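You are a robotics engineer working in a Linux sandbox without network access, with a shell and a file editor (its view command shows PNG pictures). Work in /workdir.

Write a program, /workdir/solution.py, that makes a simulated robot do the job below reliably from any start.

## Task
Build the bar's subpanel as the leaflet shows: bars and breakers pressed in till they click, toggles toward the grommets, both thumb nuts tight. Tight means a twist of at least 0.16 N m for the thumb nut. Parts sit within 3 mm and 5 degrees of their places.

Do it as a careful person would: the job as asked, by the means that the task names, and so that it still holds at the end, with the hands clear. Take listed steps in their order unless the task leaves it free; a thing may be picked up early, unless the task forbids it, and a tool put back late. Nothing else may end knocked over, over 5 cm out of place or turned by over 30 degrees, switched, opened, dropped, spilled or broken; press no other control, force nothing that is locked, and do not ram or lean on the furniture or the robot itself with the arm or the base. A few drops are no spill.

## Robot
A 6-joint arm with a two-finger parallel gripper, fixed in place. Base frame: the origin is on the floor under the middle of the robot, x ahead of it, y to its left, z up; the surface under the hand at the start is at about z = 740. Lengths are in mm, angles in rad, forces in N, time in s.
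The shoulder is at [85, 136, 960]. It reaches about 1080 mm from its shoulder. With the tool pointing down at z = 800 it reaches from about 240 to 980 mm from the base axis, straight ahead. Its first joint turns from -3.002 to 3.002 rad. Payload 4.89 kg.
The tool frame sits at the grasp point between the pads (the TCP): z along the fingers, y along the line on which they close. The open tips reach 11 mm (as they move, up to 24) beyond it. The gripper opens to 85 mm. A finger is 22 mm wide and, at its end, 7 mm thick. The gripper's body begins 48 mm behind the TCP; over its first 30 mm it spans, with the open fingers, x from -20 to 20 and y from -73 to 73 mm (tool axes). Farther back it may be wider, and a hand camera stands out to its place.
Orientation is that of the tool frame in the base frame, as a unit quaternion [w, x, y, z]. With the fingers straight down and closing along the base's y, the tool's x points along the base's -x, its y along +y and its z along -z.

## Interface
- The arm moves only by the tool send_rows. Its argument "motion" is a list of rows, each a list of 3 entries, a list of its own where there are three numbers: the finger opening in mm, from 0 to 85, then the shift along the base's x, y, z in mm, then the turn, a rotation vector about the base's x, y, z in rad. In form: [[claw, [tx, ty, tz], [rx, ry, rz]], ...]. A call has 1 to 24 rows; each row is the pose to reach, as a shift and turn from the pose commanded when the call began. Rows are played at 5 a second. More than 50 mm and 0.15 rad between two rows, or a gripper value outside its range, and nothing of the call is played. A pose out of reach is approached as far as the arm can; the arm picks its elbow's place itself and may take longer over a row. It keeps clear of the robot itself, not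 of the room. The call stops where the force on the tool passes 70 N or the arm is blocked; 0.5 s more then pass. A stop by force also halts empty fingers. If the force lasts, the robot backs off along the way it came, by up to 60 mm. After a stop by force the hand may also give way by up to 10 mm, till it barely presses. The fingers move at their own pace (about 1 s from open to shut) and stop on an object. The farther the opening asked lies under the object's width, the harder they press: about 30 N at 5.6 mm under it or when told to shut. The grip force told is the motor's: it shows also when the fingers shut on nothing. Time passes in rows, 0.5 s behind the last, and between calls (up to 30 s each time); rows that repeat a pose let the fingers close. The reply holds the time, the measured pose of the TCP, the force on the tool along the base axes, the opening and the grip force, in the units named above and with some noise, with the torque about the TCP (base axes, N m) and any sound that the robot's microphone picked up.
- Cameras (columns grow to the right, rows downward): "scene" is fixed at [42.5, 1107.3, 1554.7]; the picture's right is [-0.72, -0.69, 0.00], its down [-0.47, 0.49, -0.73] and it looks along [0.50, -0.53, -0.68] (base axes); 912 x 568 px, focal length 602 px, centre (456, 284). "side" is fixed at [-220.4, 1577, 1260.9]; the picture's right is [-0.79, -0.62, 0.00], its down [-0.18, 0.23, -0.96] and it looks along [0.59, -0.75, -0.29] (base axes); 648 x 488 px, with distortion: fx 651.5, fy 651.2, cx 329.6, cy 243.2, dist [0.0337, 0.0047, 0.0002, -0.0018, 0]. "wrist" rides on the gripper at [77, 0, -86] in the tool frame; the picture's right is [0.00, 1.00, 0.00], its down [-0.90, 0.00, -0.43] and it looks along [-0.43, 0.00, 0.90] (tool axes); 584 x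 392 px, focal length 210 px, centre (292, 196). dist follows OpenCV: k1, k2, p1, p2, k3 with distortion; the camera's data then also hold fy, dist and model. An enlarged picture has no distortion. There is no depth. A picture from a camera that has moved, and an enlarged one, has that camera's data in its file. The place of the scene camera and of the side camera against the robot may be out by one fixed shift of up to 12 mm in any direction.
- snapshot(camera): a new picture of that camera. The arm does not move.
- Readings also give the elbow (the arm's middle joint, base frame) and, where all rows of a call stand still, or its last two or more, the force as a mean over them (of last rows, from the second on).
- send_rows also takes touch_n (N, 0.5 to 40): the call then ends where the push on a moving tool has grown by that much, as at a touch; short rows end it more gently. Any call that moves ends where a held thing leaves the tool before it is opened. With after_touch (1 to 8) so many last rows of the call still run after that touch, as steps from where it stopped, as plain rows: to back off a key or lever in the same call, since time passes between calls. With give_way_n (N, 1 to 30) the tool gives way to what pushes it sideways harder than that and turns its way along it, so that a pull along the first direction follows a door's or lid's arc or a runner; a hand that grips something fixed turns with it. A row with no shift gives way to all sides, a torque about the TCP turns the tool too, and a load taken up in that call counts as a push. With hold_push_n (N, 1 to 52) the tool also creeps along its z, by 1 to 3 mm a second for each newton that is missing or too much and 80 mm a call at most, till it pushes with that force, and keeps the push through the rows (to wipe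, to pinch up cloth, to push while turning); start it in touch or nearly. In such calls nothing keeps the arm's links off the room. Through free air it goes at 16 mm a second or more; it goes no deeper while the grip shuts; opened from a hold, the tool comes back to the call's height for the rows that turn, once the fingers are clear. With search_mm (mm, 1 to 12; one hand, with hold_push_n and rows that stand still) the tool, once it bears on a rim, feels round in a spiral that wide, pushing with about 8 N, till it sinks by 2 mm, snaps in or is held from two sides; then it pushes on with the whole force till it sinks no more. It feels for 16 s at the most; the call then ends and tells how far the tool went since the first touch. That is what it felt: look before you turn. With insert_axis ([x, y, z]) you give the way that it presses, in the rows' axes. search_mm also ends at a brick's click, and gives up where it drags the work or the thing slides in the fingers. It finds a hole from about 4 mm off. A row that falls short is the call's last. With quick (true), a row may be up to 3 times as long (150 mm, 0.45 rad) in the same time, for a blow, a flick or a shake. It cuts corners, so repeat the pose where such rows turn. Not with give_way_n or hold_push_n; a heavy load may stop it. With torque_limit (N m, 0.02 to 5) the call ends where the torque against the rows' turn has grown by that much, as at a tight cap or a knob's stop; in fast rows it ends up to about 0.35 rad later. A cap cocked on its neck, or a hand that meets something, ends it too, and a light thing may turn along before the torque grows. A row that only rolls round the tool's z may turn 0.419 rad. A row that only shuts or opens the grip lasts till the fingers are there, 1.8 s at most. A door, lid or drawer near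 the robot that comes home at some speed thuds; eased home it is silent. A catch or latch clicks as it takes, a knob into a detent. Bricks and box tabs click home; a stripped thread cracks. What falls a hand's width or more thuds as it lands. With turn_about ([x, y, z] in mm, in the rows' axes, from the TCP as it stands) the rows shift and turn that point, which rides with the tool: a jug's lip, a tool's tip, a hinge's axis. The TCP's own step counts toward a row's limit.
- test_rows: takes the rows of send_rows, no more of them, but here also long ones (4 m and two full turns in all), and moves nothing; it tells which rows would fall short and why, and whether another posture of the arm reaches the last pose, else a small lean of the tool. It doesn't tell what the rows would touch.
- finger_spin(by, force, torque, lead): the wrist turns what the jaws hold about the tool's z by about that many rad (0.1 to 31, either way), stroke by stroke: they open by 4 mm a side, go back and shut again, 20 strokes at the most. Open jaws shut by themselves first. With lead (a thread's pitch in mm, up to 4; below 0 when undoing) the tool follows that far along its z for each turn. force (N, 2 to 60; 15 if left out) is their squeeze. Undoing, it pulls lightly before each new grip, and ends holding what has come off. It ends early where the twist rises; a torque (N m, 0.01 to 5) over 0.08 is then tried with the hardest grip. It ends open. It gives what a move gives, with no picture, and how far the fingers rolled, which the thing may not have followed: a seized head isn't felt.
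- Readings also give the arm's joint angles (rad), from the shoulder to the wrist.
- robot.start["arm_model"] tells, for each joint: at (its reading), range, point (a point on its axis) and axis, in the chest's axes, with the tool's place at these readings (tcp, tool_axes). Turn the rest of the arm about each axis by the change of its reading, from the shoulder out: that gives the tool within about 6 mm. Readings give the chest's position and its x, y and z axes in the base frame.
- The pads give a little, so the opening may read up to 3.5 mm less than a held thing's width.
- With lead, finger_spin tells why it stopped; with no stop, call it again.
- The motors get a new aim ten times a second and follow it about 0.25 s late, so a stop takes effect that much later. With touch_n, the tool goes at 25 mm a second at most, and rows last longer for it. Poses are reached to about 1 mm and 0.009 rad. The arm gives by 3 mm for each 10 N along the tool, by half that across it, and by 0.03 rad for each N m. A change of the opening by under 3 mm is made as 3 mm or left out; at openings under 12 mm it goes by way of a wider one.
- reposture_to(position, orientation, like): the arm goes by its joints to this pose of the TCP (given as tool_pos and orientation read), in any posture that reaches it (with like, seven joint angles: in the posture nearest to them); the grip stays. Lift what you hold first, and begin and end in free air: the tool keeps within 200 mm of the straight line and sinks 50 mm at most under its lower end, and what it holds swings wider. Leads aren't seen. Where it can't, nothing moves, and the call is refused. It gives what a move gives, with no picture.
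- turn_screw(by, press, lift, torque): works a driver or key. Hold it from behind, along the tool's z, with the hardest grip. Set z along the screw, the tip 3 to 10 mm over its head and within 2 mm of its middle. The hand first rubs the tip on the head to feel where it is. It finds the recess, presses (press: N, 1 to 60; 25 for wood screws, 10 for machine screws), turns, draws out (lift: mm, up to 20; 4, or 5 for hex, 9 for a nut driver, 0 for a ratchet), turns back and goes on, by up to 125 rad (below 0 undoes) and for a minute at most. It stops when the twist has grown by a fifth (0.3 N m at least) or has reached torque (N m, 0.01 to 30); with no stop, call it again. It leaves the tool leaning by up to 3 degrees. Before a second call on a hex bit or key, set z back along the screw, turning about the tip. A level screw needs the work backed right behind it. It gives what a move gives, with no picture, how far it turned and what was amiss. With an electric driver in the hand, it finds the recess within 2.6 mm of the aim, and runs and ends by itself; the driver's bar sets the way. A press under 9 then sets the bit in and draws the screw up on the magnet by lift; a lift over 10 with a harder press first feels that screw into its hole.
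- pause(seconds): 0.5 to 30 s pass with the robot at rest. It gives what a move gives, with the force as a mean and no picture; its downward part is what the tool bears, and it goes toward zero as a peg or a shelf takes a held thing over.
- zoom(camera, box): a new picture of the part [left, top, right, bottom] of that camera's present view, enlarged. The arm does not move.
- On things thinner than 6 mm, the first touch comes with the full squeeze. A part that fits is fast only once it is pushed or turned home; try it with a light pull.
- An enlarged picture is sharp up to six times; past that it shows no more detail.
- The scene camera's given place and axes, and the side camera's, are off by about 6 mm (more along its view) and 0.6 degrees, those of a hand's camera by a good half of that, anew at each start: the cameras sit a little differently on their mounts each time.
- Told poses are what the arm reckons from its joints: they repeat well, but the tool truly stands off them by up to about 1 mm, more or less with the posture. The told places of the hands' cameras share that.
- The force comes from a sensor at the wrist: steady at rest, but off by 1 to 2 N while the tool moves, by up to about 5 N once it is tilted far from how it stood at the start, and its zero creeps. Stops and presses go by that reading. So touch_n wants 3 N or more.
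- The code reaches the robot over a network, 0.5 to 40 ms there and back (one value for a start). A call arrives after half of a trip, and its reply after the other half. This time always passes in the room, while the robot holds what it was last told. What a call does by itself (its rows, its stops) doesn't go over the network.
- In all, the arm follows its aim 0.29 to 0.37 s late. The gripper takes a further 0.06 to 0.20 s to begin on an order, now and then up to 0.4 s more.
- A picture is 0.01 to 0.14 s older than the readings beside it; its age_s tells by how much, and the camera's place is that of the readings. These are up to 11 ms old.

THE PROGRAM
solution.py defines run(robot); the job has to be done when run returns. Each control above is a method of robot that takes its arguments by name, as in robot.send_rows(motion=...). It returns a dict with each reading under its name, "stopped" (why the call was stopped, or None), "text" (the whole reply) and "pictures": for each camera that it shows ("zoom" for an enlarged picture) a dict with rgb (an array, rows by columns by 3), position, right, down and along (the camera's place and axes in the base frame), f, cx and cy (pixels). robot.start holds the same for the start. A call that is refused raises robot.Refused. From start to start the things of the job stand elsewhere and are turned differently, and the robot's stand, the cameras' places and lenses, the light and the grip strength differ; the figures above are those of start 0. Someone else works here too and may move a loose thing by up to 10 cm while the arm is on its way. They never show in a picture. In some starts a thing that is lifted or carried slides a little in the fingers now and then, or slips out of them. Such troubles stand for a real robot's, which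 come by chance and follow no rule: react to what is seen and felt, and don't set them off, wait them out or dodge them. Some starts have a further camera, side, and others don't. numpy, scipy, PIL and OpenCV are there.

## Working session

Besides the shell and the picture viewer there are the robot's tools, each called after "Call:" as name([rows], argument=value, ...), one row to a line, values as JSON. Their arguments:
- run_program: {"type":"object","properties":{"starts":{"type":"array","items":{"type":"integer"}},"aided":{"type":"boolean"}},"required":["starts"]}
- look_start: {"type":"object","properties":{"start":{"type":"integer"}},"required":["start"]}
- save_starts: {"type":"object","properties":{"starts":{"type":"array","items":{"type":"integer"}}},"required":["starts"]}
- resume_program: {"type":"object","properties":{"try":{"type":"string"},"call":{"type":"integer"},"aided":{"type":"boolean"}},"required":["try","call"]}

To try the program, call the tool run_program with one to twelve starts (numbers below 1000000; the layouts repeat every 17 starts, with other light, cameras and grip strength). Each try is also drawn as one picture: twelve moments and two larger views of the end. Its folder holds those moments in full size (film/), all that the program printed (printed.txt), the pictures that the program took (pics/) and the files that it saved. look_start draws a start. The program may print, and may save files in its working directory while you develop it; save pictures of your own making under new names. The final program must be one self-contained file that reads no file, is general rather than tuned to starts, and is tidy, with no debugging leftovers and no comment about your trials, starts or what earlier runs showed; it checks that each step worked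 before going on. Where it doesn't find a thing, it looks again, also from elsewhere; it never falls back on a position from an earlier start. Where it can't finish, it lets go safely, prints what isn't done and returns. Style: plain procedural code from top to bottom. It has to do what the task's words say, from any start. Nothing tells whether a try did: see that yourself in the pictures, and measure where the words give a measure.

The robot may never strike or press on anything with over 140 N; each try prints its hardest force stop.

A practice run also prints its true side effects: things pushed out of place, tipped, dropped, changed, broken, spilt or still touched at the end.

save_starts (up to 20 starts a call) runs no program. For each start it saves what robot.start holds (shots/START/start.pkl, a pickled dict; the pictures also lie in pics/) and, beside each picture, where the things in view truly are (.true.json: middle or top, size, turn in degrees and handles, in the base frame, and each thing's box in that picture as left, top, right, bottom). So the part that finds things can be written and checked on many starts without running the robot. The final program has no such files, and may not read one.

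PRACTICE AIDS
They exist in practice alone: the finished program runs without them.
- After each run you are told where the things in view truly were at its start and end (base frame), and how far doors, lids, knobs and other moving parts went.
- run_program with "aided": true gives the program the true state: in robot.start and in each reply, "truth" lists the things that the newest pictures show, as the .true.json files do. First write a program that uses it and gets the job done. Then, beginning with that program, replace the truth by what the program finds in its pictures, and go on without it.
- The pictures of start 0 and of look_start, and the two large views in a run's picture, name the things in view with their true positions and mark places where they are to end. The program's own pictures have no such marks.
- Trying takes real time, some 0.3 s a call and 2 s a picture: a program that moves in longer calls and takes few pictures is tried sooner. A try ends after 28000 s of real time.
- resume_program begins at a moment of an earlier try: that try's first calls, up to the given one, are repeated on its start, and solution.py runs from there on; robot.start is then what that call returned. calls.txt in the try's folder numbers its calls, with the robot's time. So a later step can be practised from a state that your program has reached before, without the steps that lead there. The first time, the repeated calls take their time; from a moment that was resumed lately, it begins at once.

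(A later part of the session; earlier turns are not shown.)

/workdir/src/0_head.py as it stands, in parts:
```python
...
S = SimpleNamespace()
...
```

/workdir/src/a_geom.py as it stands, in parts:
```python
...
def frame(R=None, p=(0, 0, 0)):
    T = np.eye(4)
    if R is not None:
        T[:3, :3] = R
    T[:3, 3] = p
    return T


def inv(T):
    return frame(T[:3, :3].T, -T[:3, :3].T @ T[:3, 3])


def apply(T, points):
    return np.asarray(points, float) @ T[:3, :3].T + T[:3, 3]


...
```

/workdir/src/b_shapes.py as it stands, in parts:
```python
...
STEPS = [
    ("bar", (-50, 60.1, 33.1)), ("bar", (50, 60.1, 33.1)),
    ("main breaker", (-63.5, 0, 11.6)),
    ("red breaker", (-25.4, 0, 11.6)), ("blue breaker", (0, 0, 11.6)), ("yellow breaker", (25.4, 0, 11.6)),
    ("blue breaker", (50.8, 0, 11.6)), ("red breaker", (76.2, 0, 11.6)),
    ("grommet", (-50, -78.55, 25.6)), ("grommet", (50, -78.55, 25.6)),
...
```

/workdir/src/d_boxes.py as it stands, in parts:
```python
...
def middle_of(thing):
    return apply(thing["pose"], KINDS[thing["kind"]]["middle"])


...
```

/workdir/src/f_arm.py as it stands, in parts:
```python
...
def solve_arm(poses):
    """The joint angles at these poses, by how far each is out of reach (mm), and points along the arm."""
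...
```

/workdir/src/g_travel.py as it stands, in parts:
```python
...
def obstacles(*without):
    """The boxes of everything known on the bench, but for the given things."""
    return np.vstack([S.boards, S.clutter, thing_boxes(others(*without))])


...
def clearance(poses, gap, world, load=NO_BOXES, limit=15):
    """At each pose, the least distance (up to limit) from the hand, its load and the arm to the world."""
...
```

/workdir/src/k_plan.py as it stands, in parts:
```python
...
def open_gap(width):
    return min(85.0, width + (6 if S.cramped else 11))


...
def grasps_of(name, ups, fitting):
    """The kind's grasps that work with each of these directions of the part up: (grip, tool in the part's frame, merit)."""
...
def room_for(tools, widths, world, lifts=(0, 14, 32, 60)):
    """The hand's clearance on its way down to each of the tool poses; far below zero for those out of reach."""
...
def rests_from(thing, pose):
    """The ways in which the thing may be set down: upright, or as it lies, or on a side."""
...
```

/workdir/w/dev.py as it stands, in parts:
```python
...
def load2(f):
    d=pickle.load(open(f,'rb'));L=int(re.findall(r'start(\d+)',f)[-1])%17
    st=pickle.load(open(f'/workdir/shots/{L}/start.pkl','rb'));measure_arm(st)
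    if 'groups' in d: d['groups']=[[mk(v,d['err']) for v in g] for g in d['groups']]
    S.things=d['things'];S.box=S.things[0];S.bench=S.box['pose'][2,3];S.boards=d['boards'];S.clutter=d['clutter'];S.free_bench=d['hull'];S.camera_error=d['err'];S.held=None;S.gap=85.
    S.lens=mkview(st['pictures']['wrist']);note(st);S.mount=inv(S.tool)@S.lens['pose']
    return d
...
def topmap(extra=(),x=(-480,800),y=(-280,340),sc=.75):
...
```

```bash
cd /workdir && cat src/l_hands.py src/m_fit.py
```

```text
# ---------------------------------------------------------------- taking parts and setting them down


def hover_over(T, gap, load=NO_BOXES):
    """The pose over T at which the hand and its load pass above every loose part."""
    rise = max(30, S.bench + SAFE_HEIGHT - lowest(placed(np.vstack([hand_boxes(gap), load]), T)).min())
    return pulled_in(shifted(T, rise * way_up(T[:3, 1])))


def feel_down(T, force, step):
    """Goes straight toward T till the push has grown by force; tells whether it met something."""
    count = min(24, rows_needed(S.tool, T, step))
    return bool(send(line(S.tool, T, count), touch_n=force)["stopped"])


def push(force):
    """Bears down with this force for a moment."""
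    send([S.tool] * 6, hold_push_n=force, insert_axis=[0, 0, -1])


def set_gap(gap):
    send([S.tool], gap)


def measure_held(view):
    """Fits the held part in a picture, and so learns how it sits between the fingers."""
    thing, best = S.held, (0, None)
    for turn, x, z in [(turn, x, z) for turn in (0, -12, 12, -25, 25) for x in (0, -6, 6) for z in (0, 6)]:
        start = S.tool @ frame(rot("y", turn), [x, 0, z]) @ thing["in hand"]
        T, quality, _ = fit([view], thing["kind"], start, [4, 2.5, 1.5, 0.9, 0.7], (5, 1.5, 5, 1, 10, 1), axes=S.tool[:3, :3])
        best = max(best, (quality, T), key=lambda f: f[0])
        if best[0] > 0.8:
            break
    say("held", best[0], step_of(thing["in hand"], inv(S.tool) @ best[1], np.eye(3), KINDS[thing["kind"]]["middle"]))  #D
    shot(view, (thing["kind"], best[1]))  #D
    if best[0] < 0.35:
        raise Trouble("the " + thing["kind"] + " does not sit well in the fingers")
    thing["in hand"] = inv(S.tool) @ best[1]


def held_middle():
    return apply(S.tool @ S.held["in hand"], KINDS[S.held["kind"]]["middle"])


def take(move):
    """Checks from just above that the part is where it should be, grips it and lifts it."""
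    thing, width = move["thing"], move["width"]
    kind, gap = KINDS[thing["kind"]], open_gap(width)
    S.spot = middle_of(thing)
    travel(hover_over(thing["pose"] @ move["grasp"], gap), gap)
    view = look(middle_of(thing), kind["radius"] + 22)
    T, quality = refine([view], thing["kind"], thing["pose"], blockers_of(thing), height=0.6)
    say("take", thing["kind"], width, quality, step_of(thing["pose"], T, np.eye(3), kind["middle"]), "lean", np.degrees(np.arccos(-S.tool[2, 2])), "cramped" * S.cramped)  #D
    shot(view, (thing["kind"], T))  #D
    if quality < LIKELY:
        thing["pose"] = None
        raise Trouble("the " + thing["kind"] + " is not where it was")
    thing["pose"], target = T, T @ move["grasp"]
    if room_for(target[None], np.array([gap]), obstacles(thing))[0] < 0.3:
        raise Trouble("the " + thing["kind"] + " has less room than it seemed")
    slide(hover_over(target, gap))
    if feel_down(target, 6, 5) and np.linalg.norm(S.tool[:3, 3] - target[:3, 3]) > 3:
        raise Trouble("the fingers met something beside the " + thing["kind"])
    settle(target, 0.6)
    set_gap(0)
    thing.update({"in hand": inv(S.tool) @ T, "width": width, "clicked": False, "refusals": 0, "mishaps": 0})
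    S.held = thing
    say("shut", S.reply["finger_gap"], S.reply["finger_force"], S.force)  #D
    if not holds():
        release(gap)
        raise Trouble("the fingers missed the " + thing["kind"])
    slide(raised(S.tool, 10), 5)
    slide(hover_over(target, width, load_boxes()), 15)


def release(gap):
    """Opens the fingers and leaves the part where it is."""
    thing, S.held = S.held, None
    thing["pose"] = S.tool @ thing["in hand"]
    set_gap(gap)


def draw_back(height):
    slide(raised(S.tool, 12), 6)
    slide(raised(S.tool, height - 12), 20)


def set_down(move):
    """Stands the held part on the bench at the planned pose and draws the hand away."""
    thing, width = move["thing"], move["width"]
    S.spot = move["down"][:3, 3]
    travel(hover_over(move["down"] @ inv(thing["in hand"]), width, load_boxes()))
    careful = thing["mishaps"] < 3
    if careful:
        measure_held(look(held_middle(), min(KINDS[thing["kind"]]["radius"] + 12, 110)))
    target = move["down"] @ inv(thing["in hand"])
    target = shifted(target, max(0, S.bench - lowest(placed(hand_boxes(width), target)).min()) * UP)
    if room_for(target[None], np.array([open_gap(width)]), obstacles(thing))[0] < 0:
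        raise Trouble("the " + thing["kind"] + " has shifted too far in the fingers")
    slide(hover_over(target, width, load_boxes()))
    met = feel_down(shifted(target, 4 * UP), 6, 5) or feel_down(shifted(target, -3 * UP), 3, 0.7)
    say("down", met, S.tool[2, 3] - target[2, 3], S.force, S.reply["finger_gap"])  #D
    if careful and S.tool[2, 3] > target[2, 3] + 7:
        raise Trouble("the " + thing["kind"] + " met something before it reached the bench")
    release(open_gap(width))
    thing["pose"] = move["down"]
    draw_back(hover_over(target, S.gap)[2, 3] - target[2, 3])
# ---------------------------------------------------------------- putting parts in their places

FEELING = [(0, 0)] + [(r, a + 30 * (r > 2)) for r, step in ((1.1, 60), (2.2, 36)) for a in range(0, 360, step)]
TWIST = 0.24


def measure_box(view, *without):
    """The enclosure's pose as the hand's camera sees it from here; the arm's reckoning differs a little with its posture."""
    blockers = np.vstack([blockers_of(S.box, S.held, *without), grown(placed(load_boxes(), S.tool), 1)])
    T, quality, visible = fit([view], "enclosure", S.box["pose"], [2.5, 1.6, 1.1, 0.8], (1, 1, 0.5, 0.05, 0.05, 0.15), blockers)
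    say("box", quality, visible, step_of(S.box["pose"], T, S.box["pose"][:3, :3], np.zeros(3)))  #D
    shot(view, ("enclosure", T))  #D
    return T if quality > 0.45 and visible > 0.03 and np.linalg.norm(T[:3, 3] - S.box["pose"][:3, 3]) < 3 else S.box["pose"]


def aim(move):
    """The tool pose at which the held part, as it now sits in the fingers, is at its place."""
    view = look([held_middle(), apply(S.box["pose"], move["place"][:3, 3])], np.clip(KINDS[S.held["kind"]]["radius"] + 15, 55, 110))
    measure_held(view)
    home = measure_box(view) @ move["place"] @ inv(S.held["in hand"])
    if room_for(home[None], np.array([move["width"] + 2]), obstacles(S.held))[0] < -1.5:
        raise Trouble("the " + S.held["kind"] + " has shifted too far in the fingers")
    return home


def bring_over(move):
    """Brings the held part to just over its place, and gives the tool pose at which it is home."""
    kind = KINDS[move["thing"]["kind"]]
    travel(raised(S.box["pose"] @ move["place"] @ inv(S.held["in hand"]), kind["hover"]))
    home = aim(move)
    slide(raised(home, kind["hover"]))
    if feel_down(shifted(home, kind["entry"] * UP), 6, 5):
        raise Trouble("the " + move["thing"]["kind"] + " met something over its place")
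    home = aim(move)
    settle(shifted(home, kind["entry"] * UP), 0.25)
    return home


def feel_in(move, home):
    """Lowers the held part till it has found its way in, and gives the tool pose at which it is home.

    One that stops too high has slid in the fingers or landed on a rim; from a rim it is lifted and tried a little to the side.
    """
    kind = KINDS[S.held["kind"]]

    def high():
        return ((S.tool - home) @ S.held["in hand"])[2, 3] > kind["seat"]

    for radius, angle in FEELING:
        target = shifted(home, radius * rot("z", angle)[0])
        if radius:
            rise = S.tool[2, 3] - home[2, 3] + 2.5
            follow([raised(S.tool, 2.5), shifted(target, rise * UP)])
        feel_down(shifted(target, -1.5 * UP), 4, 1)
        trace("feel", home)  #D
        if high():
            home = aim(move)
        if high() and kind["push"] > 5:
            push(9)
            push(1.5)
            trace("nudge", home)  #D
        if not high():
            return home
    raise Trouble("the " + S.held["kind"] + " does not go in")


def put_in(move):
    """Puts the held part in its place, pushes it home as far as the grip allows, lets go and looks at it."""
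    thing, kind = move["thing"], KINDS[move["thing"]["kind"]]
    S.spot, S.clicked = apply(S.box["pose"], move["place"][:3, 3]), False
    home = feel_in(move, bring_over(move))
    if kind["push"] > 5:
        for force in (kind["push"] / 2, kind["push"], kind["push"]):
            if not S.clicked:
                push(force)
                trace("push", home)  #D
        push(1.5)
        trace("eased", home)  #D
    thing["clicked"] = S.clicked
    release(move["width"] + 6)
    thing["pose"] = S.box["pose"] @ move["place"] @ frame(None, max(0, S.tool[2, 3] - home[2, 3]) * UP)
    draw_back(55)
    inspect(thing)


def inspect(thing):
    """Measures, from where the hand is, how a part sits in the enclosure."""
    view = look(middle_of(thing), np.clip(KINDS[thing["kind"]]["radius"] + 20, 70, 130))
    to_box = S.box["pose"] @ inv(measure_box(view))
    T, quality, _ = max((fit([view], thing["kind"], shifted(inv(to_box) @ thing["pose"], z * UP), [3, 2, 1.3, 0.9], (3, 3, 5, 3, 3, 3),
                             blockers_of(thing)) for z in (0, -4, 4)), key=lambda f: f[1])
    shot(view, (thing["kind"], T))  #D
    say("inspect", thing["kind"], quality, apply(inv(S.box["pose"]), (to_box @ T)[:3, 3]), np.degrees(np.arccos(T[2, 2])))  #D
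    if quality < 0.55:
        raise Trouble("the " + thing["kind"] + " is not seen in its place")
    thing["pose"] = to_box @ T


def misfit(thing, place):
    """How far a part is beside its place and above it (mm), and turned out of it (degrees)."""
    T, alike = inv(S.box["pose"]) @ thing["pose"], KINDS[thing["kind"]]["alike"]
    turns = [heading(T[:3, 0])] if alike > 2 else (0, 180)[:alike]
    return np.linalg.norm(T[:2, 3] - place[:2]), T[2, 3] - place[2], min(angle_between(T, rot("z", a)) for a in turns)


def sits_in(thing, place):
    beside, above, turned = misfit(thing, place)
    return beside < 3.5 and -4 < above < KINDS[thing["kind"]]["seat"] + 1.5 and turned < 9 and thing.get("refusals", 0) < 2


def press(thing):
    """Presses the part home with the tips of the shut fingers."""
    point = apply(thing["pose"], KINDS[thing["kind"]]["spot"])
    tools, merits = [], []
    for turn in range(0, 360, 90):
        for lean in (0, -6, 6, -12, 12, -20, 20, -28, 28):
            R = S.box["pose"][:3, :3] @ rot("z", turn) @ rot("y", lean) @ DOWN
            tools.append(frame(R, point + 3 * UP - R @ [11 * np.sign(-R[2, 0]) * (lean != 0), 0, tip_reach(0)]))
            merits.append(-abs(lean) / 10 - abs(solve_arm(tools[-1])[0][5] - solve_arm(S.tool)[0][5]) / 20)
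    tools = np.array(tools)
    merits = ease(tools, room_for(tools, np.zeros(len(tools)), obstacles()), 1.5) + merits
    if merits.max() == -np.inf:
        raise Trouble("there is no room to press the " + thing["kind"])
    target = tools[merits.argmax()]
    travel(raised(target, 35), 0)
    settle(raised(target, 35), 0.6)
    S.clicked = False
    feel_down(target, 5, 5) or feel_down(shifted(target, -7 * UP), 4, 1)
    trace("tips", target)  #D
    for force in (18, 32, 48) if KINDS[thing["kind"]]["clicks"] else (15,):
        if not S.clicked:
            push(force)
            trace("press", target)  #D
    push(1.5)
    thing["clicked"] = S.clicked
    draw_back(50)
    set_gap(70)
    inspect(thing)


def straddle(thing, place):
    """Sets the open fingers round a thumb nut's head, as upright as the arm's reach allows."""
    head = apply(S.box["pose"], [*place[:2], place[2] + max(0, misfit(thing, place)[1]) + 22])
    roll = np.array(np.clip(solve_arm(S.tool)[0][5], -2, 2))
    for lean in np.arange(0, 12, 0.5):
        z = rot("z", outward(head)) @ rot("y", -lean) @ -UP
        target = tool_poses(head + 5.5 * UP + z * (3.5 - 0.3 * lean - tip_reach(24)), z, roll)
        if reachable(np.array([target, shifted(target, -8 * UP)]), 1).all():
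            break
    travel(raised(target, 30), 38)
    if feel_down(target, 5, 4):
        raise Trouble("the fingers met something beside the thumb nut")
    settle(target, 0.4)
    say("straddle lean", lean); S.target = target  #D


def spin(by):
    """Turns what is between the fingers; tells whether it took the full twist."""
    reply = note(S.robot.finger_spin(by=by, force=15, torque=TWIST, lead=np.sign(by)))
    S.gap = reply["finger_gap"]
    say("spin", by, S.tool[:3, 3] - S.target[:3, 3], "rolled", reply.get("fingers rolled"), reply.get("strokes"), "F", S.force, "M", reply["moment"], "gap", S.gap, reply["stopped"])  #D
    return "rose to the torque" in str(reply["stopped"])


def tighten(thing, place):
    """Runs a thumb nut down till it takes the twist twice running; one that binds on the way is backed off and started again."""
    bound = False
    for _ in range(4):
        if not sits_in(thing, place):
            raise Trouble("the thumb nut has left its stud")
        straddle(thing, place)
        start = S.tool
        if bound:
            spin(-5.0)
        bound = any(spin(15.0) for _ in range(4)) and spin(1.5)
        thing["pose"] = shifted(thing["pose"], min(0, S.tool[2, 3] - start[2, 3]) * UP)
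        set_gap(38)
        draw_back(40)
        inspect(thing)
        if bound and misfit(thing, place)[1] < 2.5:
            return
    raise Trouble("the thumb nut does not run down")


def secure(thing, place):
    """Presses or tightens a part that sits in its place, and makes sure that it is home."""
    kind = KINDS[thing["kind"]]
    S.spot = middle_of(thing)
    thing["refusals"] = thing.get("refusals", 0) + 1
    if thing["kind"] == "thumb nut":
        tighten(thing, place)
    elif (not thing.get("clicked") if kind["clicks"] else misfit(thing, place)[1] > 1.5) and kind["spot"]:
        press(thing)
    beside, above, turned = misfit(thing, place)
    say("SECURE", thing["kind"], beside, above, turned, thing.get("clicked"))  #D
    if kind["clicks"] and not thing["clicked"] and above > 1.2:
        raise Trouble("the " + thing["kind"] + " did not click")
    if not thing.get("clicked") and (beside > 2.5 or above > 2.5 or turned > 4):
        raise Trouble("the " + thing["kind"] + " does not sit home")
    thing["placed"] = True
    if kind["clicks"]:
        solids = kind["solids"] + [*place, 0, 0, 0, 0, 0]
        KINDS["enclosure"].update(solids=np.vstack([KINDS["enclosure"]["solids"], solids]), looks={})
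        S.things = others(thing)
```

```bash
cd /workdir && cat src/n_again.py src/o_job.py w/dbg.py w/dev.py w/sum.sh w/ed.py
```

```text
# ---------------------------------------------------------------- finding a part that has fallen or been moved


def tilts():
    """Rotations that turn a part's six faces, and directions spread evenly between them, upward."""
    k = np.arange(56) + 0.5
    heights, angles = 1 - k / 28, k * np.pi * (3 - np.sqrt(5))
    faces = [rot("x", a) for a in (0, 90, 180, 270)] + [rot("y", 90), rot("y", -90)]
    return faces + [rot("y", -np.degrees(np.arccos(z))) @ rot("z", np.degrees(a)) for z, a in zip(heights, angles)]


def climb(views, name, T, step, blockers):
    """Turns and shifts the pose, in ever smaller steps, to where the kind suits the views best."""
    kind = KINDS[name]
    grid = np.stack(np.meshgrid(*[(-1, 0, 1)] * 3), -1).reshape(-1, 3)
    shifts = np.stack(np.meshgrid(*[np.arange(-2, 3)] * 3), -1).reshape(-1, 3) * 0.6
    for size in step * np.array([1, 1, 0.7, 0.5, 0.35]):
        middle = apply(T, kind["middle"])
        poses = [frame(R, middle) @ shifted(T, -middle) for R in Rotation.from_rotvec(grid * 1.5 * size / kind["radius"]).as_matrix()]
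        scores = np.mean([likeness(v, name, poses, shifts * size, size, blockers) for v in views], 0)
        k, m = np.unravel_index(scores.argmax(), scores.shape)
        T = shifted(poses[k], shifts[m] * size)
    return T


def search_askew(views, name, spot, reach, blockers):
    """Poses of the kind near a spot, turned any way and at any height at which it is clear of other things."""
    kind = KINDS[name]
    step = np.clip(kind["radius"] / 7, 3.5, 12)
    shifts, own = square(reach, step), boxes_of(kind["solids"], frame())
    poses = [frame(rot("z", a) @ R, [*spot[:2], S.bench + 40]) @ frame(None, -kind["middle"]) for R in tilts() for a in range(0, 360, 15)]
    scores = likeness(views[0], name, poses, shifts, step)
    guesses = []
    for _ in range(14):
        near = np.linalg.norm(shifts - shifts[scores.max(0).argmax()], axis=1) < 0.4 * kind["radius"]
        for k in np.argsort(-scores[:, near].max(1))[:8]:
            T = shifted(poses[k], shifts[near][scores[k, near].argmax()])
            ray = apply(T, kind["middle"]) - views[0]["pose"][:3, 3]
            slides = np.arange(-35, 75, 5)[:, None] * ray / ray[2]
            moved = np.array([shifted(T, slide) for slide in slides])
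            gaps = np.minimum(least_gaps(moved, own, blockers, 30), lowest(placed(own, moved)).min(1) - S.bench)
            merits = np.mean([likeness(v, name, [T], slides, step, blockers)[0] for v in views], 0) * (np.abs(gaps) < 2 * step + 4)
            guesses.append((merits.max(), moved[merits.argmax()]))
        scores[:, near] = 0
    return [climb(views, name, T, step, blockers) for _, T in sorted(guesses, key=lambda g: -g[0])[:10]]


def look_round(spot):
    """Enlarged pictures of a spot from above and from two more sides."""
    spot, views = np.array([*spot[:2], S.bench + 30]), []
    for turn, slants in ((0, (13, 26, 40, 52)), (110, (22, 10, 35, 50)), (-110, (22, 10, 35, 50))):
        facings = [outward(spot) + share * turn for share in (1, 0.7, 0.35)]
        if any(go_look(spot, distance, facings, slants) for distance in (370, 450, 560)):
            views.append(look(spot, 150))
    return views


def lost_things():
    return [t for t in S.things if t["pose"] is None]


def examine(spot, place):
    """Checks the loose parts round a spot, and searches there for those that are missing."""
    views = look_round(spot)
    S.examined = views  #D
    for thing in S.things:
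        if not thing["placed"] and thing["pose"] is not None and np.linalg.norm((middle_of(thing) - spot)[:2]) < 150:
            blockers = blockers_of(thing)
            best = best_views(views, middle_of(thing), 0.7 * KINDS[thing["kind"]]["radius"], blockers, 2)
            T, quality = refine(best, thing["kind"], thing["pose"], blockers) if best else (thing["pose"], 1)
            say("recheck", thing["kind"], quality)  #D
            thing["pose"] = T if quality > LIKELY else None
    for thing in lost_things() if views else ():
        name, kind, blockers = thing["kind"], KINDS[thing["kind"]], blockers_of()
        found = [(t["pose"], t["quality"] + 0.04) for t in sightings(views, name, 1, blockers, kind["usual"] + kind["unusual"])[:1]]
        if not found or found[0][1] < 0.72:
            poses = search_askew(views, name, spot, 130, blockers) + [S.box["pose"] @ frame(None, place)]
            found += [refine(views, name, T, blockers, 6, 10) for T in poses]
        found = [(T, quality) for T, quality in found if quality > 0.48 and not overlaps(dict(kind=name, pose=T), blockers)]
        say("seek", name, [(q, apply(T, kind["middle"])) for T, q in sorted(found, key=lambda f: -f[1])[:3]])  #D
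        if found:
            thing["pose"] = max(found, key=lambda f: f[1])[0]
            own = thing_boxes([thing])
            S.clutter = S.clutter[(point_gaps(S.clutter[:, :3], own).min(1) > 12) | (S.clutter[:, 3] > 20)]
        for v in views: shot(v, (name, thing["pose"]))  #D


def look_again(spot, place):
    """Looks round the spot; a part that is still missing is sought in the enclosure and then all over the bench."""
    examine(spot, place)
    if lost_things() and 40 < np.linalg.norm((spot - S.box["pose"][:3, 3])[:2]) < 300:
        examine(S.box["pose"][:3, 3], place)
    for tile in sorted(apply(S.box["pose"], [(x, y, 0) for x, y in NEAR_TILES + FAR_TILES]), key=lambda p: np.linalg.norm(p - spot)):
        if not lost_things():
            return
        if any(go_look(tile, distance, [outward(tile)]) for distance in (440, 520, 620)):
            view, name = look(tile, 170), lost_things()[0]["kind"]
            for guess in sightings([view], name, 1, blockers_of(), KINDS[name]["usual"] + KINDS[name]["unusual"])[:1]:
                examine(middle_of(guess), place)
    if lost_things():
        raise Trouble("the " + lost_things()[0]["kind"] + " is nowhere to be seen")
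# ---------------------------------------------------------------- the job


def put_aside():
    """Sets the held part down on a free spot, in any rest that the grip allows."""
    thing = S.held
    thing["mishaps"] += 1
    picks = [dict(thing=thing, grasp=inv(thing["in hand"]), width=thing["width"], merit=0)]
    for shunned in (S.spot, None):
        for rest in rests_from(thing, S.tool @ thing["in hand"]):
            moves = settings_for(thing, picks, rest, obstacles(thing), shunned)
            if moves:
                return set_down(moves[0])
    raise Trouble("there is no room to set down the " + thing["kind"])


def after_slip():
    """A part that slipped is lost, unless the fingers have caught it again in some other way."""
    thing, S.spot = S.held, held_middle()
    gap = note(S.robot.pause(seconds=1))["finger_gap"]
    say("after slip", gap, S.reply["finger_force"], S.force)  #D
    if gap > 2.5:
        thing.update(width=gap, mishaps=3)
        if lowest(placed(load_boxes(), S.tool)).min() > S.bench + 30:
            return
        release(open_gap(gap))
    thing["pose"], S.held = None, None


def free_hand():
    """Lifts the hand clear and empties it."""
    if S.held is not None and not holds():
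        after_slip()
    slide(hover_over(S.tool, S.reply["finger_gap"], load_boxes()), 12)
    if S.held is not None:
        spot = S.spot
        put_aside()
        S.spot = spot


def do_step(name, place):
    """Gets one part to its place. After any trouble the hand is emptied and the things near by are looked at anew."""
    troubles, troubled = 0, False
    for _ in range(30):
        S.variety = 0.5 * (troubles > 1)
        try:
            if troubled:
                free_hand()
                look_again(S.spot, place)
                troubled = False
            loose = [t for t in S.things if t["kind"] == name and not t["placed"]][:1 if name == "bar" else None]
            for thing in loose:
                if sits_in(thing, place):
                    return secure(thing, place)
            move = plan(loose, place)
            take(move)
            if "down" in move:
                set_down(move)
            else:
                put_in(move)
        except (Trouble, S.robot.Refused) as trouble:
            say("TROUBLE", trouble, S.tool[:3, 3], apply(inv(S.box["pose"]), S.tool[:3, 3]), "gap", S.reply["finger_gap"], str(S.reply["stopped"])[:48])  #D
            troubles, troubled = troubles + 1 + 3 * troubled * bool(lost_things()), True
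            if troubles > 10:
                raise
    raise Trouble("the " + name + " did not get to its place")


def withdraw():
    """Lets go of anything that is still held and takes the hand up, clear of the work."""
    for _ in range(4):
        try:
            free_hand()
            slide(raised(S.tool, max(0, S.bench + 220 - S.tool[2, 3])))
            return
        except (Trouble, S.robot.Refused):
            continue


def run(robot):
    begin(robot)
    done = 0
    try:
        survey()
        save_state()  #D
        for name, place in STEPS:
            do_step(name, place)
            done += 1
    except (Trouble, robot.Refused) as trouble:
        print("Stopped:", trouble)
        print("Not done:", ", ".join(name for name, _ in STEPS[done:]))
    withdraw()
    if done == len(STEPS):
        print("The subpanel is built.")
    say("END", done, "MB", __import__("resource").getrusage(0).ru_maxrss // 1024, "cpu", time.process_time())  #D
import pickle, time
T0 = time.time()


def say(*words):
    def short(w):
        if isinstance(w, (np.ndarray, list, tuple)): return "(" + " ".join(short(x) for x in w) + ")"
        return f"{w:.2f}".rstrip("0").rstrip(".") if isinstance(w, (float, np.floating)) else str(w)
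    with open("log.txt", "a") as f: print(f"{S.reply['t']:.0f}s", *map(short, words), file=f)


def step_of(A, B, axes, middle):
    return np.round(np.concatenate([axes.T @ (apply(B, middle) - apply(A, middle)), np.degrees(axes.T @ turn_of(B[:3, :3] @ A[:3, :3].T))]), 1)


SHOTS = [0]


def shot(view, *fits):
    im = view["rgb"].copy()
    for name, T in fits:
        if T is None: continue
        sc = view["f"] / np.linalg.norm(view["pose"][:3, 3] - T[:3, 3])
        P = seen_edges(KINDS[name]["solids"], apply(inv(T), view["pose"][:3, 3]), T[2, :3], 7 / sc)[0]
        for u in project(view, apply(T, P)):
            if abs(u).max() < 5000: cv2.circle(im, tuple(np.round(u * 16).astype(int).tolist()), 10, (0, 255, 0), -1, cv2.LINE_AA, 4)
    SHOTS[0] += 1
    cv2.imwrite(f"s{SHOTS[0]:03d}_{S.reply['t']:.0f}.jpg", im[..., ::-1])


def save_state(name="state.pkl"):
    pickle.dump(dict(things=S.things, boards=S.boards, clutter=S.clutter, hull=S.free_bench, err=S.camera_error, gap=S.gap), open(name, "wb"))


def trace(tag, home):
    r = S.reply
    say(tag, "dz", S.tool[2, 3] - home[2, 3], "dxy", S.tool[:2, 3] - home[:2, 3], "F", S.force, "gap", r["finger_gap"], str(r["stopped"])[:42])
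import sys,glob,json,time,pickle,re,os
sys.path.insert(0,'/workdir/w')
from util import *
for f in sorted(glob.glob('/workdir/src/*.py')): exec(compile(open(f).read(),f,'exec'))
np.set_printoptions(precision=2,suppress=True,linewidth=160)
S.clicked=False;S.camera_shift=np.zeros(3)
def mkview(c):
    tone=cv2.GaussianBlur(np.sqrt(c['rgb'].astype(np.float32)/255+.02),(0,0),.8)
    R=np.stack([c['right'],c['down'],c['along']],1);u,s,vt=np.linalg.svd(R)
    T=frame(u@vt,c['position'])
    return dict(pose=T,told=T,f=c['f'],centre=np.array([c['cx'],c['cy']])-.5,tone=tone,rgb=c['rgb'],hand=NO_BOXES)
def draw(v,name,T,col=(0,255,0),im=None,step=None):
    im=v['rgb'].copy() if im is None else im
    sc=v['f']/np.linalg.norm(v['pose'][:3,3]-T[:3,3])
    P=seen_edges(KINDS[name]['solids'],apply(inv(T),v['pose'][:3,3]),T[2,:3],step or 4/sc)[0]
    for u in project(v,apply(T,P)):
        if abs(u).max()<5000: cv2.circle(im,tuple(np.round(u*16).astype(int).tolist()),6,col,-1,cv2.LINE_AA,4)
    return im
def truth(i):
    T={}
    for f in glob.glob(f'/workdir/shots/{i%17}/pics/*.true.json'):
        for t in json.load(open(f))['things']: T[(t['name'],tuple(t['centre']))]=t
    return list(T.values())
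def mk(v,err): return dict(v,pose=nudged(v['told'],err),tone=cv2.GaussianBlur(np.sqrt(v['rgb'].astype(np.float32)/255+.02),(0,0),.8))
def load(L,pat='00[89]'):
    f=sorted(glob.glob(f'/workdir/runs/{pat}_start{L+17}/survey.pkl'))[-1]
    d=pickle.load(open(f,'rb'))
    for k in('cal','tiles','wide'): d[k]=[mk(v,d['err']) for v in d[k]]
    st=pickle.load(open(f'/workdir/shots/{L}/start.pkl','rb'));measure_arm(st)
    S.bench=d['T'][2,3];S.camera_error=d['err'];S.things=[];S.held=None;S.gap=85.;S.clutter=NO_BOXES
    return d
def load2(f):
    d=pickle.load(open(f,'rb'));L=int(re.findall(r'start(\d+)',f)[-1])%17
    st=pickle.load(open(f'/workdir/shots/{L}/start.pkl','rb'));measure_arm(st)
    if 'groups' in d: d['groups']=[[mk(v,d['err']) for v in g] for g in d['groups']]
    S.things=d['things'];S.box=S.things[0];S.bench=S.box['pose'][2,3];S.boards=d['boards'];S.clutter=d['clutter'];S.free_bench=d['hull'];S.camera_error=d['err'];S.held=None;S.gap=85.
    S.lens=mkview(st['pictures']['wrist']);note(st);S.mount=inv(S.tool)@S.lens['pose']
    return d
CORN=np.array([[a,b,c] for a in(-1,1) for b in(-1,1) for c in(-1,1)])
def topmap(extra=(),x=(-480,800),y=(-280,340),sc=.75):
    B=inv(S.box['pose']);im=np.full((int((y[1]-y[0])*sc),int((x[1]-x[0])*sc),3),255,np.uint8)
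    def px(p): q=apply(B,p);return np.stack([(q[...,0]-x[0])*sc,(y[1]-q[...,1])*sc],-1).astype(np.int32)
    def put(boxes,line=None):
        for b in boxes[np.argsort(2*boxes[:,2]-lowest(boxes))]:
            c=b[:3]+(CORN*b[3:6])@b[6:].reshape(3,3).T;h=c[:,2].max()-S.bench
            col=cv2.applyColorMap(np.uint8([[np.sqrt(np.clip(h/290,0,1))*255]]),cv2.COLORMAP_TURBO)[0,0,::-1].tolist()
            H=cv2.convexHull(px(c))
            if line: cv2.polylines(im,[H],True,line)
            else: cv2.fillConvexPoly(im,H,col)
    put(S.boards,(255,0,0));put(thing_boxes(S.things),(90,90,90));put(S.clutter)
    for e in extra: put(e,(255,0,255))
    cv2.polylines(im,[px(np.column_stack([S.free_bench[:,0],np.full(len(S.free_bench),740)]))],True,(0,160,0))
    cv2.circle(im,tuple(px(S.base).tolist()),8,(0,0,0),-1)
    return im
def pic(f,gap=85):
    c=json.load(open(f[:-4]+'.json'));c['rgb']=cv2.imread(f)[...,::-1].copy()
    v=mkview(c);v['tool']=v['told']@inv(S.mount);v['hand']=placed(hand_boxes(gap),v['tool']);v['pose']=nudged(v['told'],S.camera_error);return v
def fresh(L):
    st=pickle.load(open(f'/workdir/shots/{L%17}/start.pkl','rb'));measure_arm(st);note(st)
    S.camera_error=np.zeros(6);S.lens=mkview(st['pictures']['wrist']);S.mount=inv(S.tool)@S.lens['pose'];S.bench=740.;S.things=[];S.held=None;S.gap=85.;S.clutter=NO_BOXES;S.boards=NO_BOXES
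    S.chance=np.random.default_rng(0);S.variety=0
def say(*w): print(*[np.round(x,2) if isinstance(x,(float,np.ndarray,np.floating)) else x for x in w])
def shot(*a): pass
import resource,atexit
def rss(): return resource.getrusage(resource.RUSAGE_SELF).ru_maxrss//1024
atexit.register(lambda:print('peak MB',rss(),'cpu',round(time.process_time())))
#!/bin/bash
# summary of a run's logs
for d in /workdir/runs/$1_start*; do echo "== $(basename $d)"; grep -E "${2:-TROUBLE|seek|after slip|NOT ARR|END|closer}" $d/log.txt | sed 's/stopped in row//; s/the held thing left the tool.*/left/; s/slipped out of the fingers/SLIP/' | cut -c1-${3:-170}; done
def sub(f,a,b):
    f='/workdir/src/'+[g for g in __import__('os').listdir('/workdir/src') if g.startswith(f+'_')][0]
    s=open(f).read(); assert s.count(a)==1,(f,a,s.count(a))
    open(f,'w').write(s.replace(a,b))
def swap(f,name,new):
    import re
    f='/workdir/src/'+[g for g in __import__('os').listdir('/workdir/src') if g.startswith(f+'_')][0]
    s=open(f).read(); m=re.search(r'^def '+name+r'\(.*?(?=\n\n\n|\n*\Z)',s,re.S|re.M); assert m,(f,name)
    out=s[:m.start()]+new.strip('\n')+s[m.end():]
    open(f,'w').write(out.replace('\n\n\n\n\n\n','\n\n\n').rstrip('\n')+'\n')
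```

```bash
cd /workdir && cat w/t8.py w/util.py && ls runs/015_start43 | grep -v '^s[0-9]' && ls runs
```

```text
from dev import *
S.chance=np.random.default_rng(0);S.variety=0
for f in sys.argv[1:]:
    d=load2(f);print(f)
    if len(S.clutter)>1:
        c=S.clutter[:-1];q=apply(inv(S.box['pose']),c[:,:3]);S.clutter=np.vstack([c[(q[:,0]>380)&(abs(q[:,1]+20)<50)],S.clutter[-1:]])
    for t in S.things:
        if t['kind']=='thumb nut':
            T=t['pose'];l=unit(np.cross(UP,T[:3,2]));t['pose']=frame(np.column_stack([l,np.cross(T[:3,2],l),T[:3,2]]),T[:3,3])
    for name,place in STEPS:
        out=[];t0=time.time()
        for k in range(6):
            cand=[t for t in S.things if t['kind']==name and not t['placed']][:1 if name=='bar' else 2]
            try: m=plan(cand,place)
            except Trouble as e: out.append(str(e));cand[0].update(placed=True,pose=S.box['pose']@frame(None,place));break
            t=m['thing'];A=t['pose']@m['grasp'];P=S.box['pose']@m['place'] if 'place' in m else m['down'];B=P@m['grasp']
            lean=lambda T:np.degrees(np.arccos(-T[2,2]))*np.sign(T[2,0]+1e-3)
            w=obstacles(t)
            out.append(f"[{'!'*S.cramped}{t['kind'][:3]} w{m['width']:.0f} {lean(A):.0f}>{lean(B):.0f} r{room_for(A[None],np.array([open_gap(m['width'])]),w)[0]:.0f},{room_for(B[None],np.array([m['width']+6]),w)[0]:.0f}"+(f" @{apply(inv(S.box['pose']),P[:3,3])[:2].round()}]" if 'down' in m else ']'))
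            t['pose']=P
            if 'place' in m: t['placed']=True;break
        print('  ',' '.join(out),f'{time.time()-t0:.0f}s',flush=True)
import cv2,numpy as np,pickle
def sheet(ims,n,f='w/a.png',size=(584,392),labels=None,bgr=False):
    out=[]
    for i,im in enumerate(ims):
        im=np.ascontiguousarray(im if bgr else im[:,:,::-1]).astype(np.uint8)
        if size: im=cv2.resize(im,size,interpolation=cv2.INTER_AREA)
        cv2.putText(im,str(labels[i] if labels is not None else i),(5,20),0,.6,(0,0,255),2);out.append(im)
    while len(out)%n: out.append(out[0]*0)
    cv2.imwrite(f,np.vstack([np.hstack(out[k:k+n]) for k in range(0,len(out),n)]))
def shots(run,*times,n=3,size=(584,392)):
    import glob
    fs=[f for f in sorted(glob.glob(f'/workdir/runs/{run}/s*.jpg')) if any(t[0]<=int(f[:-4].split('_')[-1])<=t[1] if isinstance(t,tuple) else int(f[:-4].split('_')[-1])==t for t in times)]
    sheet([cv2.imread(f) for f in fs],n,labels=[f.split('/')[-1][:-4] for f in fs],bgr=True,size=size)
calls.txt
film
film.png
log.txt
pics
printed.txt
solution.py
state.pkl
002_start0
003_start0
004_start0
005_start0
006_start0
006_start15
007_start0
007_start15
008_start18
008_start19
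008_start20
008_start21
008_start22
008_start23
008_start24
008_start25
008_start26
008_start27
008_start28
008_start29
009_start17
009_start30
009_start31
009_start32
009_start33
010_start21
010_start29
010_start30
010_start32
010_start33
011_start24
012_start20
012_start24
012_start27
013_start20
013_start21
013_start22
013_start26
013_start27
013_start29
013_start30
013_start32
014_start27
015_start34
015_start36
015_start38
015_start39
015_start43
015_start46
015_start48
015_start49
```

```bash
cd /workdir && cat > w/t12.py <<'E'
exec(open('/workdir/w/dev.py').read())
ims=[]
for s in (43,38,46):
    d=load2(f'/workdir/runs/015_start{s}/state.pkl')
    im=topmap(x=(-480,480),y=(-280,340),sc=.8);ims.append(im)
    print(s,'base in box',apply(inv(S.box['pose']),S.base))
    for t in S.things[1:]:
        if t['kind'] in('grommet','thumb nut'): print(' ',t['kind'],apply(inv(S.box['pose']),middle_of(t)),'r',np.linalg.norm((middle_of(t)-S.base)[:2]).round(),'axis',(inv(S.box['pose'])@t['pose'])[:3,2])
cv2.imwrite('w/a.png',np.vstack(ims)[...,::-1])
E
OMP_NUM_THREADS=1 python3 w/t12.py
```

```text
43 base in box [ 581.3  -623.21  220.22]
  grommet [12.76 97.74 14.8 ] r 918.0 axis [0. 0. 1.]
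  grommet [172.9  -38.01  14.58] r 714.0 axis [ 0. -0.  1.]
  thumb nut [ -89.82 -167.69   10.8 ] r 811.0 axis [ 0.01 -0.99  0.12]
  thumb nut [344.21   0.16  10.47] r 667.0 axis [0.61 0.78 0.13]
38 base in box [ 230.46 -773.13  219.86]
  grommet [ 206.95 -222.72   15.23] r 551.0 axis [0. 0. 1.]
  grommet [ 182.29 -154.12   13.65] r 621.0 axis [-0.  0.  1.]
  thumb nut [94.49 98.47 10.27] r 882.0 axis [-0.82  0.56  0.1 ]
  thumb nut [  -0.98 -115.4    10.38] r 697.0 axis [-0.76  0.63  0.14]
46 base in box [-129.78  593.47  220.15]
  grommet [159.25 -34.69  14.46] r 691.0 axis [ 0. -0.  1.]
  grommet [  38.49 -142.5    14.39] r 755.0 axis [ 0. -0.  1.]
  thumb nut [-138.66   57.22   10.29] r 536.0 axis [-0.54  0.83  0.14]
  thumb nut [  -8.4  -202.82   11.37] r 805.0 axis [0.88 0.46 0.13]
peak MB 104 cpu 2
```

View /workdir/w/a.png

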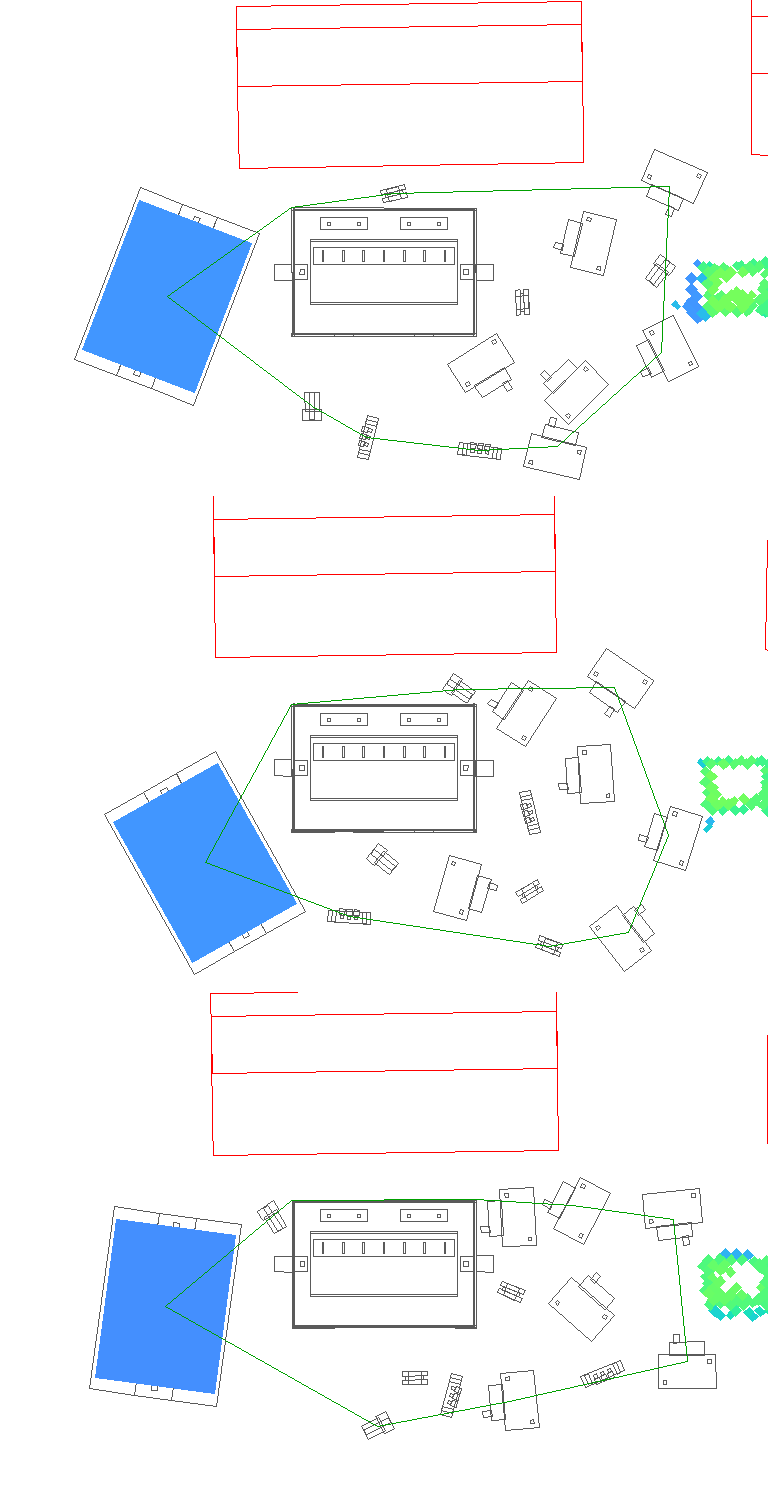

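```bash
cd /workdir && cat > w/t13.py <<'E'
from dev import *
S.chance=np.random.default_rng(0);S.variety=0
def upto(target):
    for name,place in STEPS:
        cand=[t for t in S.things if t['kind']==name and not t['placed'] and t is not target]
        if not cand: return place
        cand[0].update(placed=True,pose=S.box['pose']@frame(None,place))
for s,name,early in ((43,'grommet',0),(38,'thumb nut',0),(38,'thumb nut',1),(46,'thumb nut',0),(46,'thumb nut',1)):
    d=load2(f'/workdir/runs/015_start{s}/state.pkl')
    t=[t for t in S.things if t['kind']==name][0]
    if early:
        cov=[c for c in S.things if c['kind']=='cover'][0];keep=cov['pose']
    place=upto(t)
    if early: cov.update(pose=keep,placed=False)
    print('==',s,name,early)
    for S.cramped in (False,True):
        for rest in rests_from(t,t['pose']):
            g=grasps_of(name,[t['pose'][2,:3],rest[2,:3]],False)
            if not g: print('none');continue
            tools=t['pose']@np.array([x[1] for x in g]);w=np.array([open_gap(x[0]['width']) for x in g])
            room=room_for(tools,w,obstacles(t))
            free=np.array([clearance(T[None],ww,obstacles(t))[0] for T,ww in zip(tools,w)])
            k=np.argsort(-room)[:3];m=np.argsort(-free)[:3]
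            f=lambda k:[(round(room[i],1),round(free[i],1),int(w[i]),round(np.degrees(np.arccos(-tools[i][2,2]))),round(solve_arm(tools[i])[1])) for i in k]
            print(S.cramped,rest[2,:3],len(g),'room',f(k),'free',f(m))
E
OMP_NUM_THREADS=1 python3 w/t13.py | sed 's/np.float64//g'
```

```text
== 43 grommet 0
False [0. 0. 1.] 228 room [((-6.0), (-6.0), 26, 0, -5), ((-6.0), (-6.0), 26, 0, -5), ((-6.2), (-6.2), 26, 8, -19)] free [((-99.0), (-0.8), 42, 8, 31), ((-99.0), (-5.1), 42, 8, 27), ((-99.0), (-5.3), 42, 15, 60)]
False [0. 1. 0.] 28 room [((-17.7), (-17.7), 42, 22, -96), ((-17.7), (-17.7), 42, 22, -96), ((-18.1), (-18.1), 42, 22, -97)] free [((-17.7), (-17.7), 42, 22, -96), ((-17.7), (-17.7), 42, 22, -96), ((-18.1), (-18.1), 42, 22, -97)]
False [ 0. -1.  0.] 28 room [((-99.0), (-24.5), 42, 23, 101), ((-99.0), (-22.7), 42, 23, 102), ((-99.0), (-39.9), 42, 23, 101)] free [((-99.0), (-22.7), 42, 23, 102), ((-99.0), (-24.5), 42, 23, 101), ((-99.0), (-35.6), 42, 30, 136)]
True [0. 0. 1.] 1368 room [((-1.3), (-1.3), 37, 7, -31), ((-1.3), (-1.3), 37, 7, -31), ((-2.5), (-2.5), 21, 38, -62)] free [((-99.0), (1.3), 37, 8, 29), ((-99.0), (0.6), 37, 8, 31), ((-99.0), (0.0), 37, 0, 3)]
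True [0. 1. 0.] 54 room [((-16.4), (-16.4), 37, 22, -96), ((-16.4), (-16.4), 37, 22, -96), ((-16.4), (-16.4), 37, 30, -122)] free [((-16.4), (-16.4), 37, 22, -96), ((-16.4), (-16.4), 37, 22, -96), ((-16.4), (-16.4), 37, 30, -122)]
True [ 0. -1.  0.] 52 room [((-99.0), (-24.5), 37, 23, 101), ((-99.0), (-20.9), 37, 23, 102), ((-99.0), (-28.8), 37, 23, 106)] free [((-99.0), (-17.5), 37, 23, 102), ((-99.0), (-20.9), 37, 23, 102), ((-99.0), (-24.5), 37, 23, 101)]
== 38 thumb nut 0
False [0. 0. 1.] 44 room [((-99.0), (-8.2), 35, 17, 28), ((-99.0), (-13.2), 35, 17, 28), ((-99.0), (-7.3), 35, 24, 54)] free [((-99.0), (-7.3), 35, 24, 54), ((-99.0), (-8.2), 35, 17, 28), ((-99.0), (-9.5), 35, 32, 74)]
False [0.   0.99 0.14] 250 room [((-5.6), (-5.6), 44, 16, -4), ((-6.8), (-6.8), 35, 2, -23), ((-6.8), (-6.8), 35, 2, -23)] free [((-5.6), (-5.6), 44, 16, -4), ((-99.0), (-6.0), 44, 23, 25), ((-6.8), (-6.8), 35, 2, -23)]
none
True [0. 0. 1.] 136 room [((-99.0), (-7.7), 30, 17, 28), ((-99.0), (-13.2), 30, 17, 28), ((-99.0), (-5.4), 30, 24, 54)] free [((-99.0), (-4.7), 30, 32, 73), ((-99.0), (-4.8), 30, 24, 50), ((-99.0), (-4.8), 30, 24, 46)]
True [0.   0.99 0.14] 662 room [((1.1), (1.1), 39, 10, -24), ((-2.3), (-2.3), 39, 10, -28), ((-3.3), (-3.3), 39, 16, -3)] free [((-99.0), (1.9), 39, 16, 2), ((1.1), (1.1), 39, 10, -24), ((-99.0), (-0.2), 39, 16, 0)]
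none
== 38 thumb nut 1
False [0. 0. 1.] 44 room [((-99.0), (-5.6), 35, 17, 28), ((-99.0), (-13.2), 35, 17, 28), ((-99.0), (-6.1), 35, 24, 54)] free [((-99.0), (-5.6), 35, 17, 28), ((-99.0), (-6.1), 35, 24, 54), ((-99.0), (-7.0), 35, 17, 22)]
False [0.   0.99 0.14] 250 room [((-4.9), (-4.9), 35, 2, -23), ((-4.9), (-4.9), 35, 2, -23), ((-5.1), (-5.1), 35, 9, -4)] free [((-99.0), (-4.2), 35, 9, 2), ((-99.0), (-4.2), 35, 9, 2), ((-4.9), (-4.9), 35, 2, -23)]
none
True [0. 0. 1.] 136 room [((-99.0), (-5.1), 30, 17, 28), ((-99.0), (-13.2), 30, 17, 28), ((-99.0), (-5.3), 30, 24, 54)] free [((-99.0), (-2.5), 30, 24, 50), ((-99.0), (-2.5), 30, 24, 46), ((-99.0), (-3.7), 30, 17, 29)]
True [0.   0.99 0.14] 662 room [((1.1), (1.1), 39, 10, -24), ((-2.3), (-2.3), 39, 10, -28), ((-2.3), (-2.3), 30, 9, -5)] free [((-99.0), (1.9), 39, 16, 2), ((1.1), (1.1), 39, 10, -24), ((-99.0), (-0.2), 39, 16, 0)]
none
== 46 thumb nut 0
False [0. 0. 1.] 52 room [((-27.7), (-27.7), 35, 15, -459), ((-27.7), (-27.7), 35, 15, -459), ((-28.8), (-28.8), 35, 15, -458)] free [((-27.7), (-27.7), 35, 15, -459), ((-27.7), (-27.7), 35, 15, -459), ((-28.8), (-28.8), 35, 15, -458)]
False [0.   0.99 0.14] 258 room [((-1.4), (-1.4), 44, 46, -226), ((-1.4), (-1.4), 44, 46, -226), ((-1.9), (-1.9), 44, 53, -205)] free [((-1.4), (-1.4), 44, 46, -226), ((-1.4), (-1.4), 44, 46, -226), ((-1.9), (-1.9), 44, 53, -205)]
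none
True [0. 0. 1.] 152 room [((-22.4), (-22.4), 30, 15, -454), ((-22.4), (-22.4), 30, 15, -454), ((-22.5), (-22.5), 30, 15, -452)] free [((-22.4), (-22.4), 30, 15, -454), ((-22.4), (-22.4), 30, 15, -454), ((-22.5), (-22.5), 30, 15, -452)]
True [0.   0.99 0.14] 676 room [((3.3), (4.7), 39, 24, -290), ((3.3), (4.7), 39, 24, -290), ((0.7), (3.1), 39, 46, -223)] free [((3.3), (4.7), 39, 24, -290), ((3.3), (4.7), 39, 24, -290), ((0.7), (3.1), 39, 46, -223)]
none
== 46 thumb nut 1
False [0. 0. 1.] 52 room [((-27.7), (-27.7), 35, 15, -459), ((-27.7), (-27.7), 35, 15, -459), ((-28.8), (-28.8), 35, 15, -458)] free [((-27.7), (-27.7), 35, 15, -459), ((-27.7), (-27.7), 35, 15, -459), ((-28.8), (-28.8), 35, 15, -458)]
False [0.   0.99 0.14] 258 room [((-1.4), (-1.4), 44, 46, -226), ((-1.4), (-1.4), 44, 46, -226), ((-1.9), (-1.9), 44, 53, -205)] free [((-1.4), (-1.4), 44, 46, -226), ((-1.4), (-1.4), 44, 46, -226), ((-1.9), (-1.9), 44, 53, -205)]
none
True [0. 0. 1.] 152 room [((-22.4), (-22.4), 30, 15, -454), ((-22.4), (-22.4), 30, 15, -454), ((-22.5), (-22.5), 30, 15, -452)] free [((-22.4), (-22.4), 30, 15, -454), ((-22.4), (-22.4), 30, 15, -454), ((-22.5), (-22.5), 30, 15, -452)]
True [0.   0.99 0.14] 676 room [((3.3), (4.7), 39, 24, -290), ((3.3), (4.7), 39, 24, -290), ((0.7), (3.1), 39, 46, -223)] free [((3.3), (4.7), 39, 24, -290), ((3.3), (4.7), 39, 24, -290), ((0.7), (3.1), 39, 46, -223)]
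none
peak MB 122 cpu 21
```

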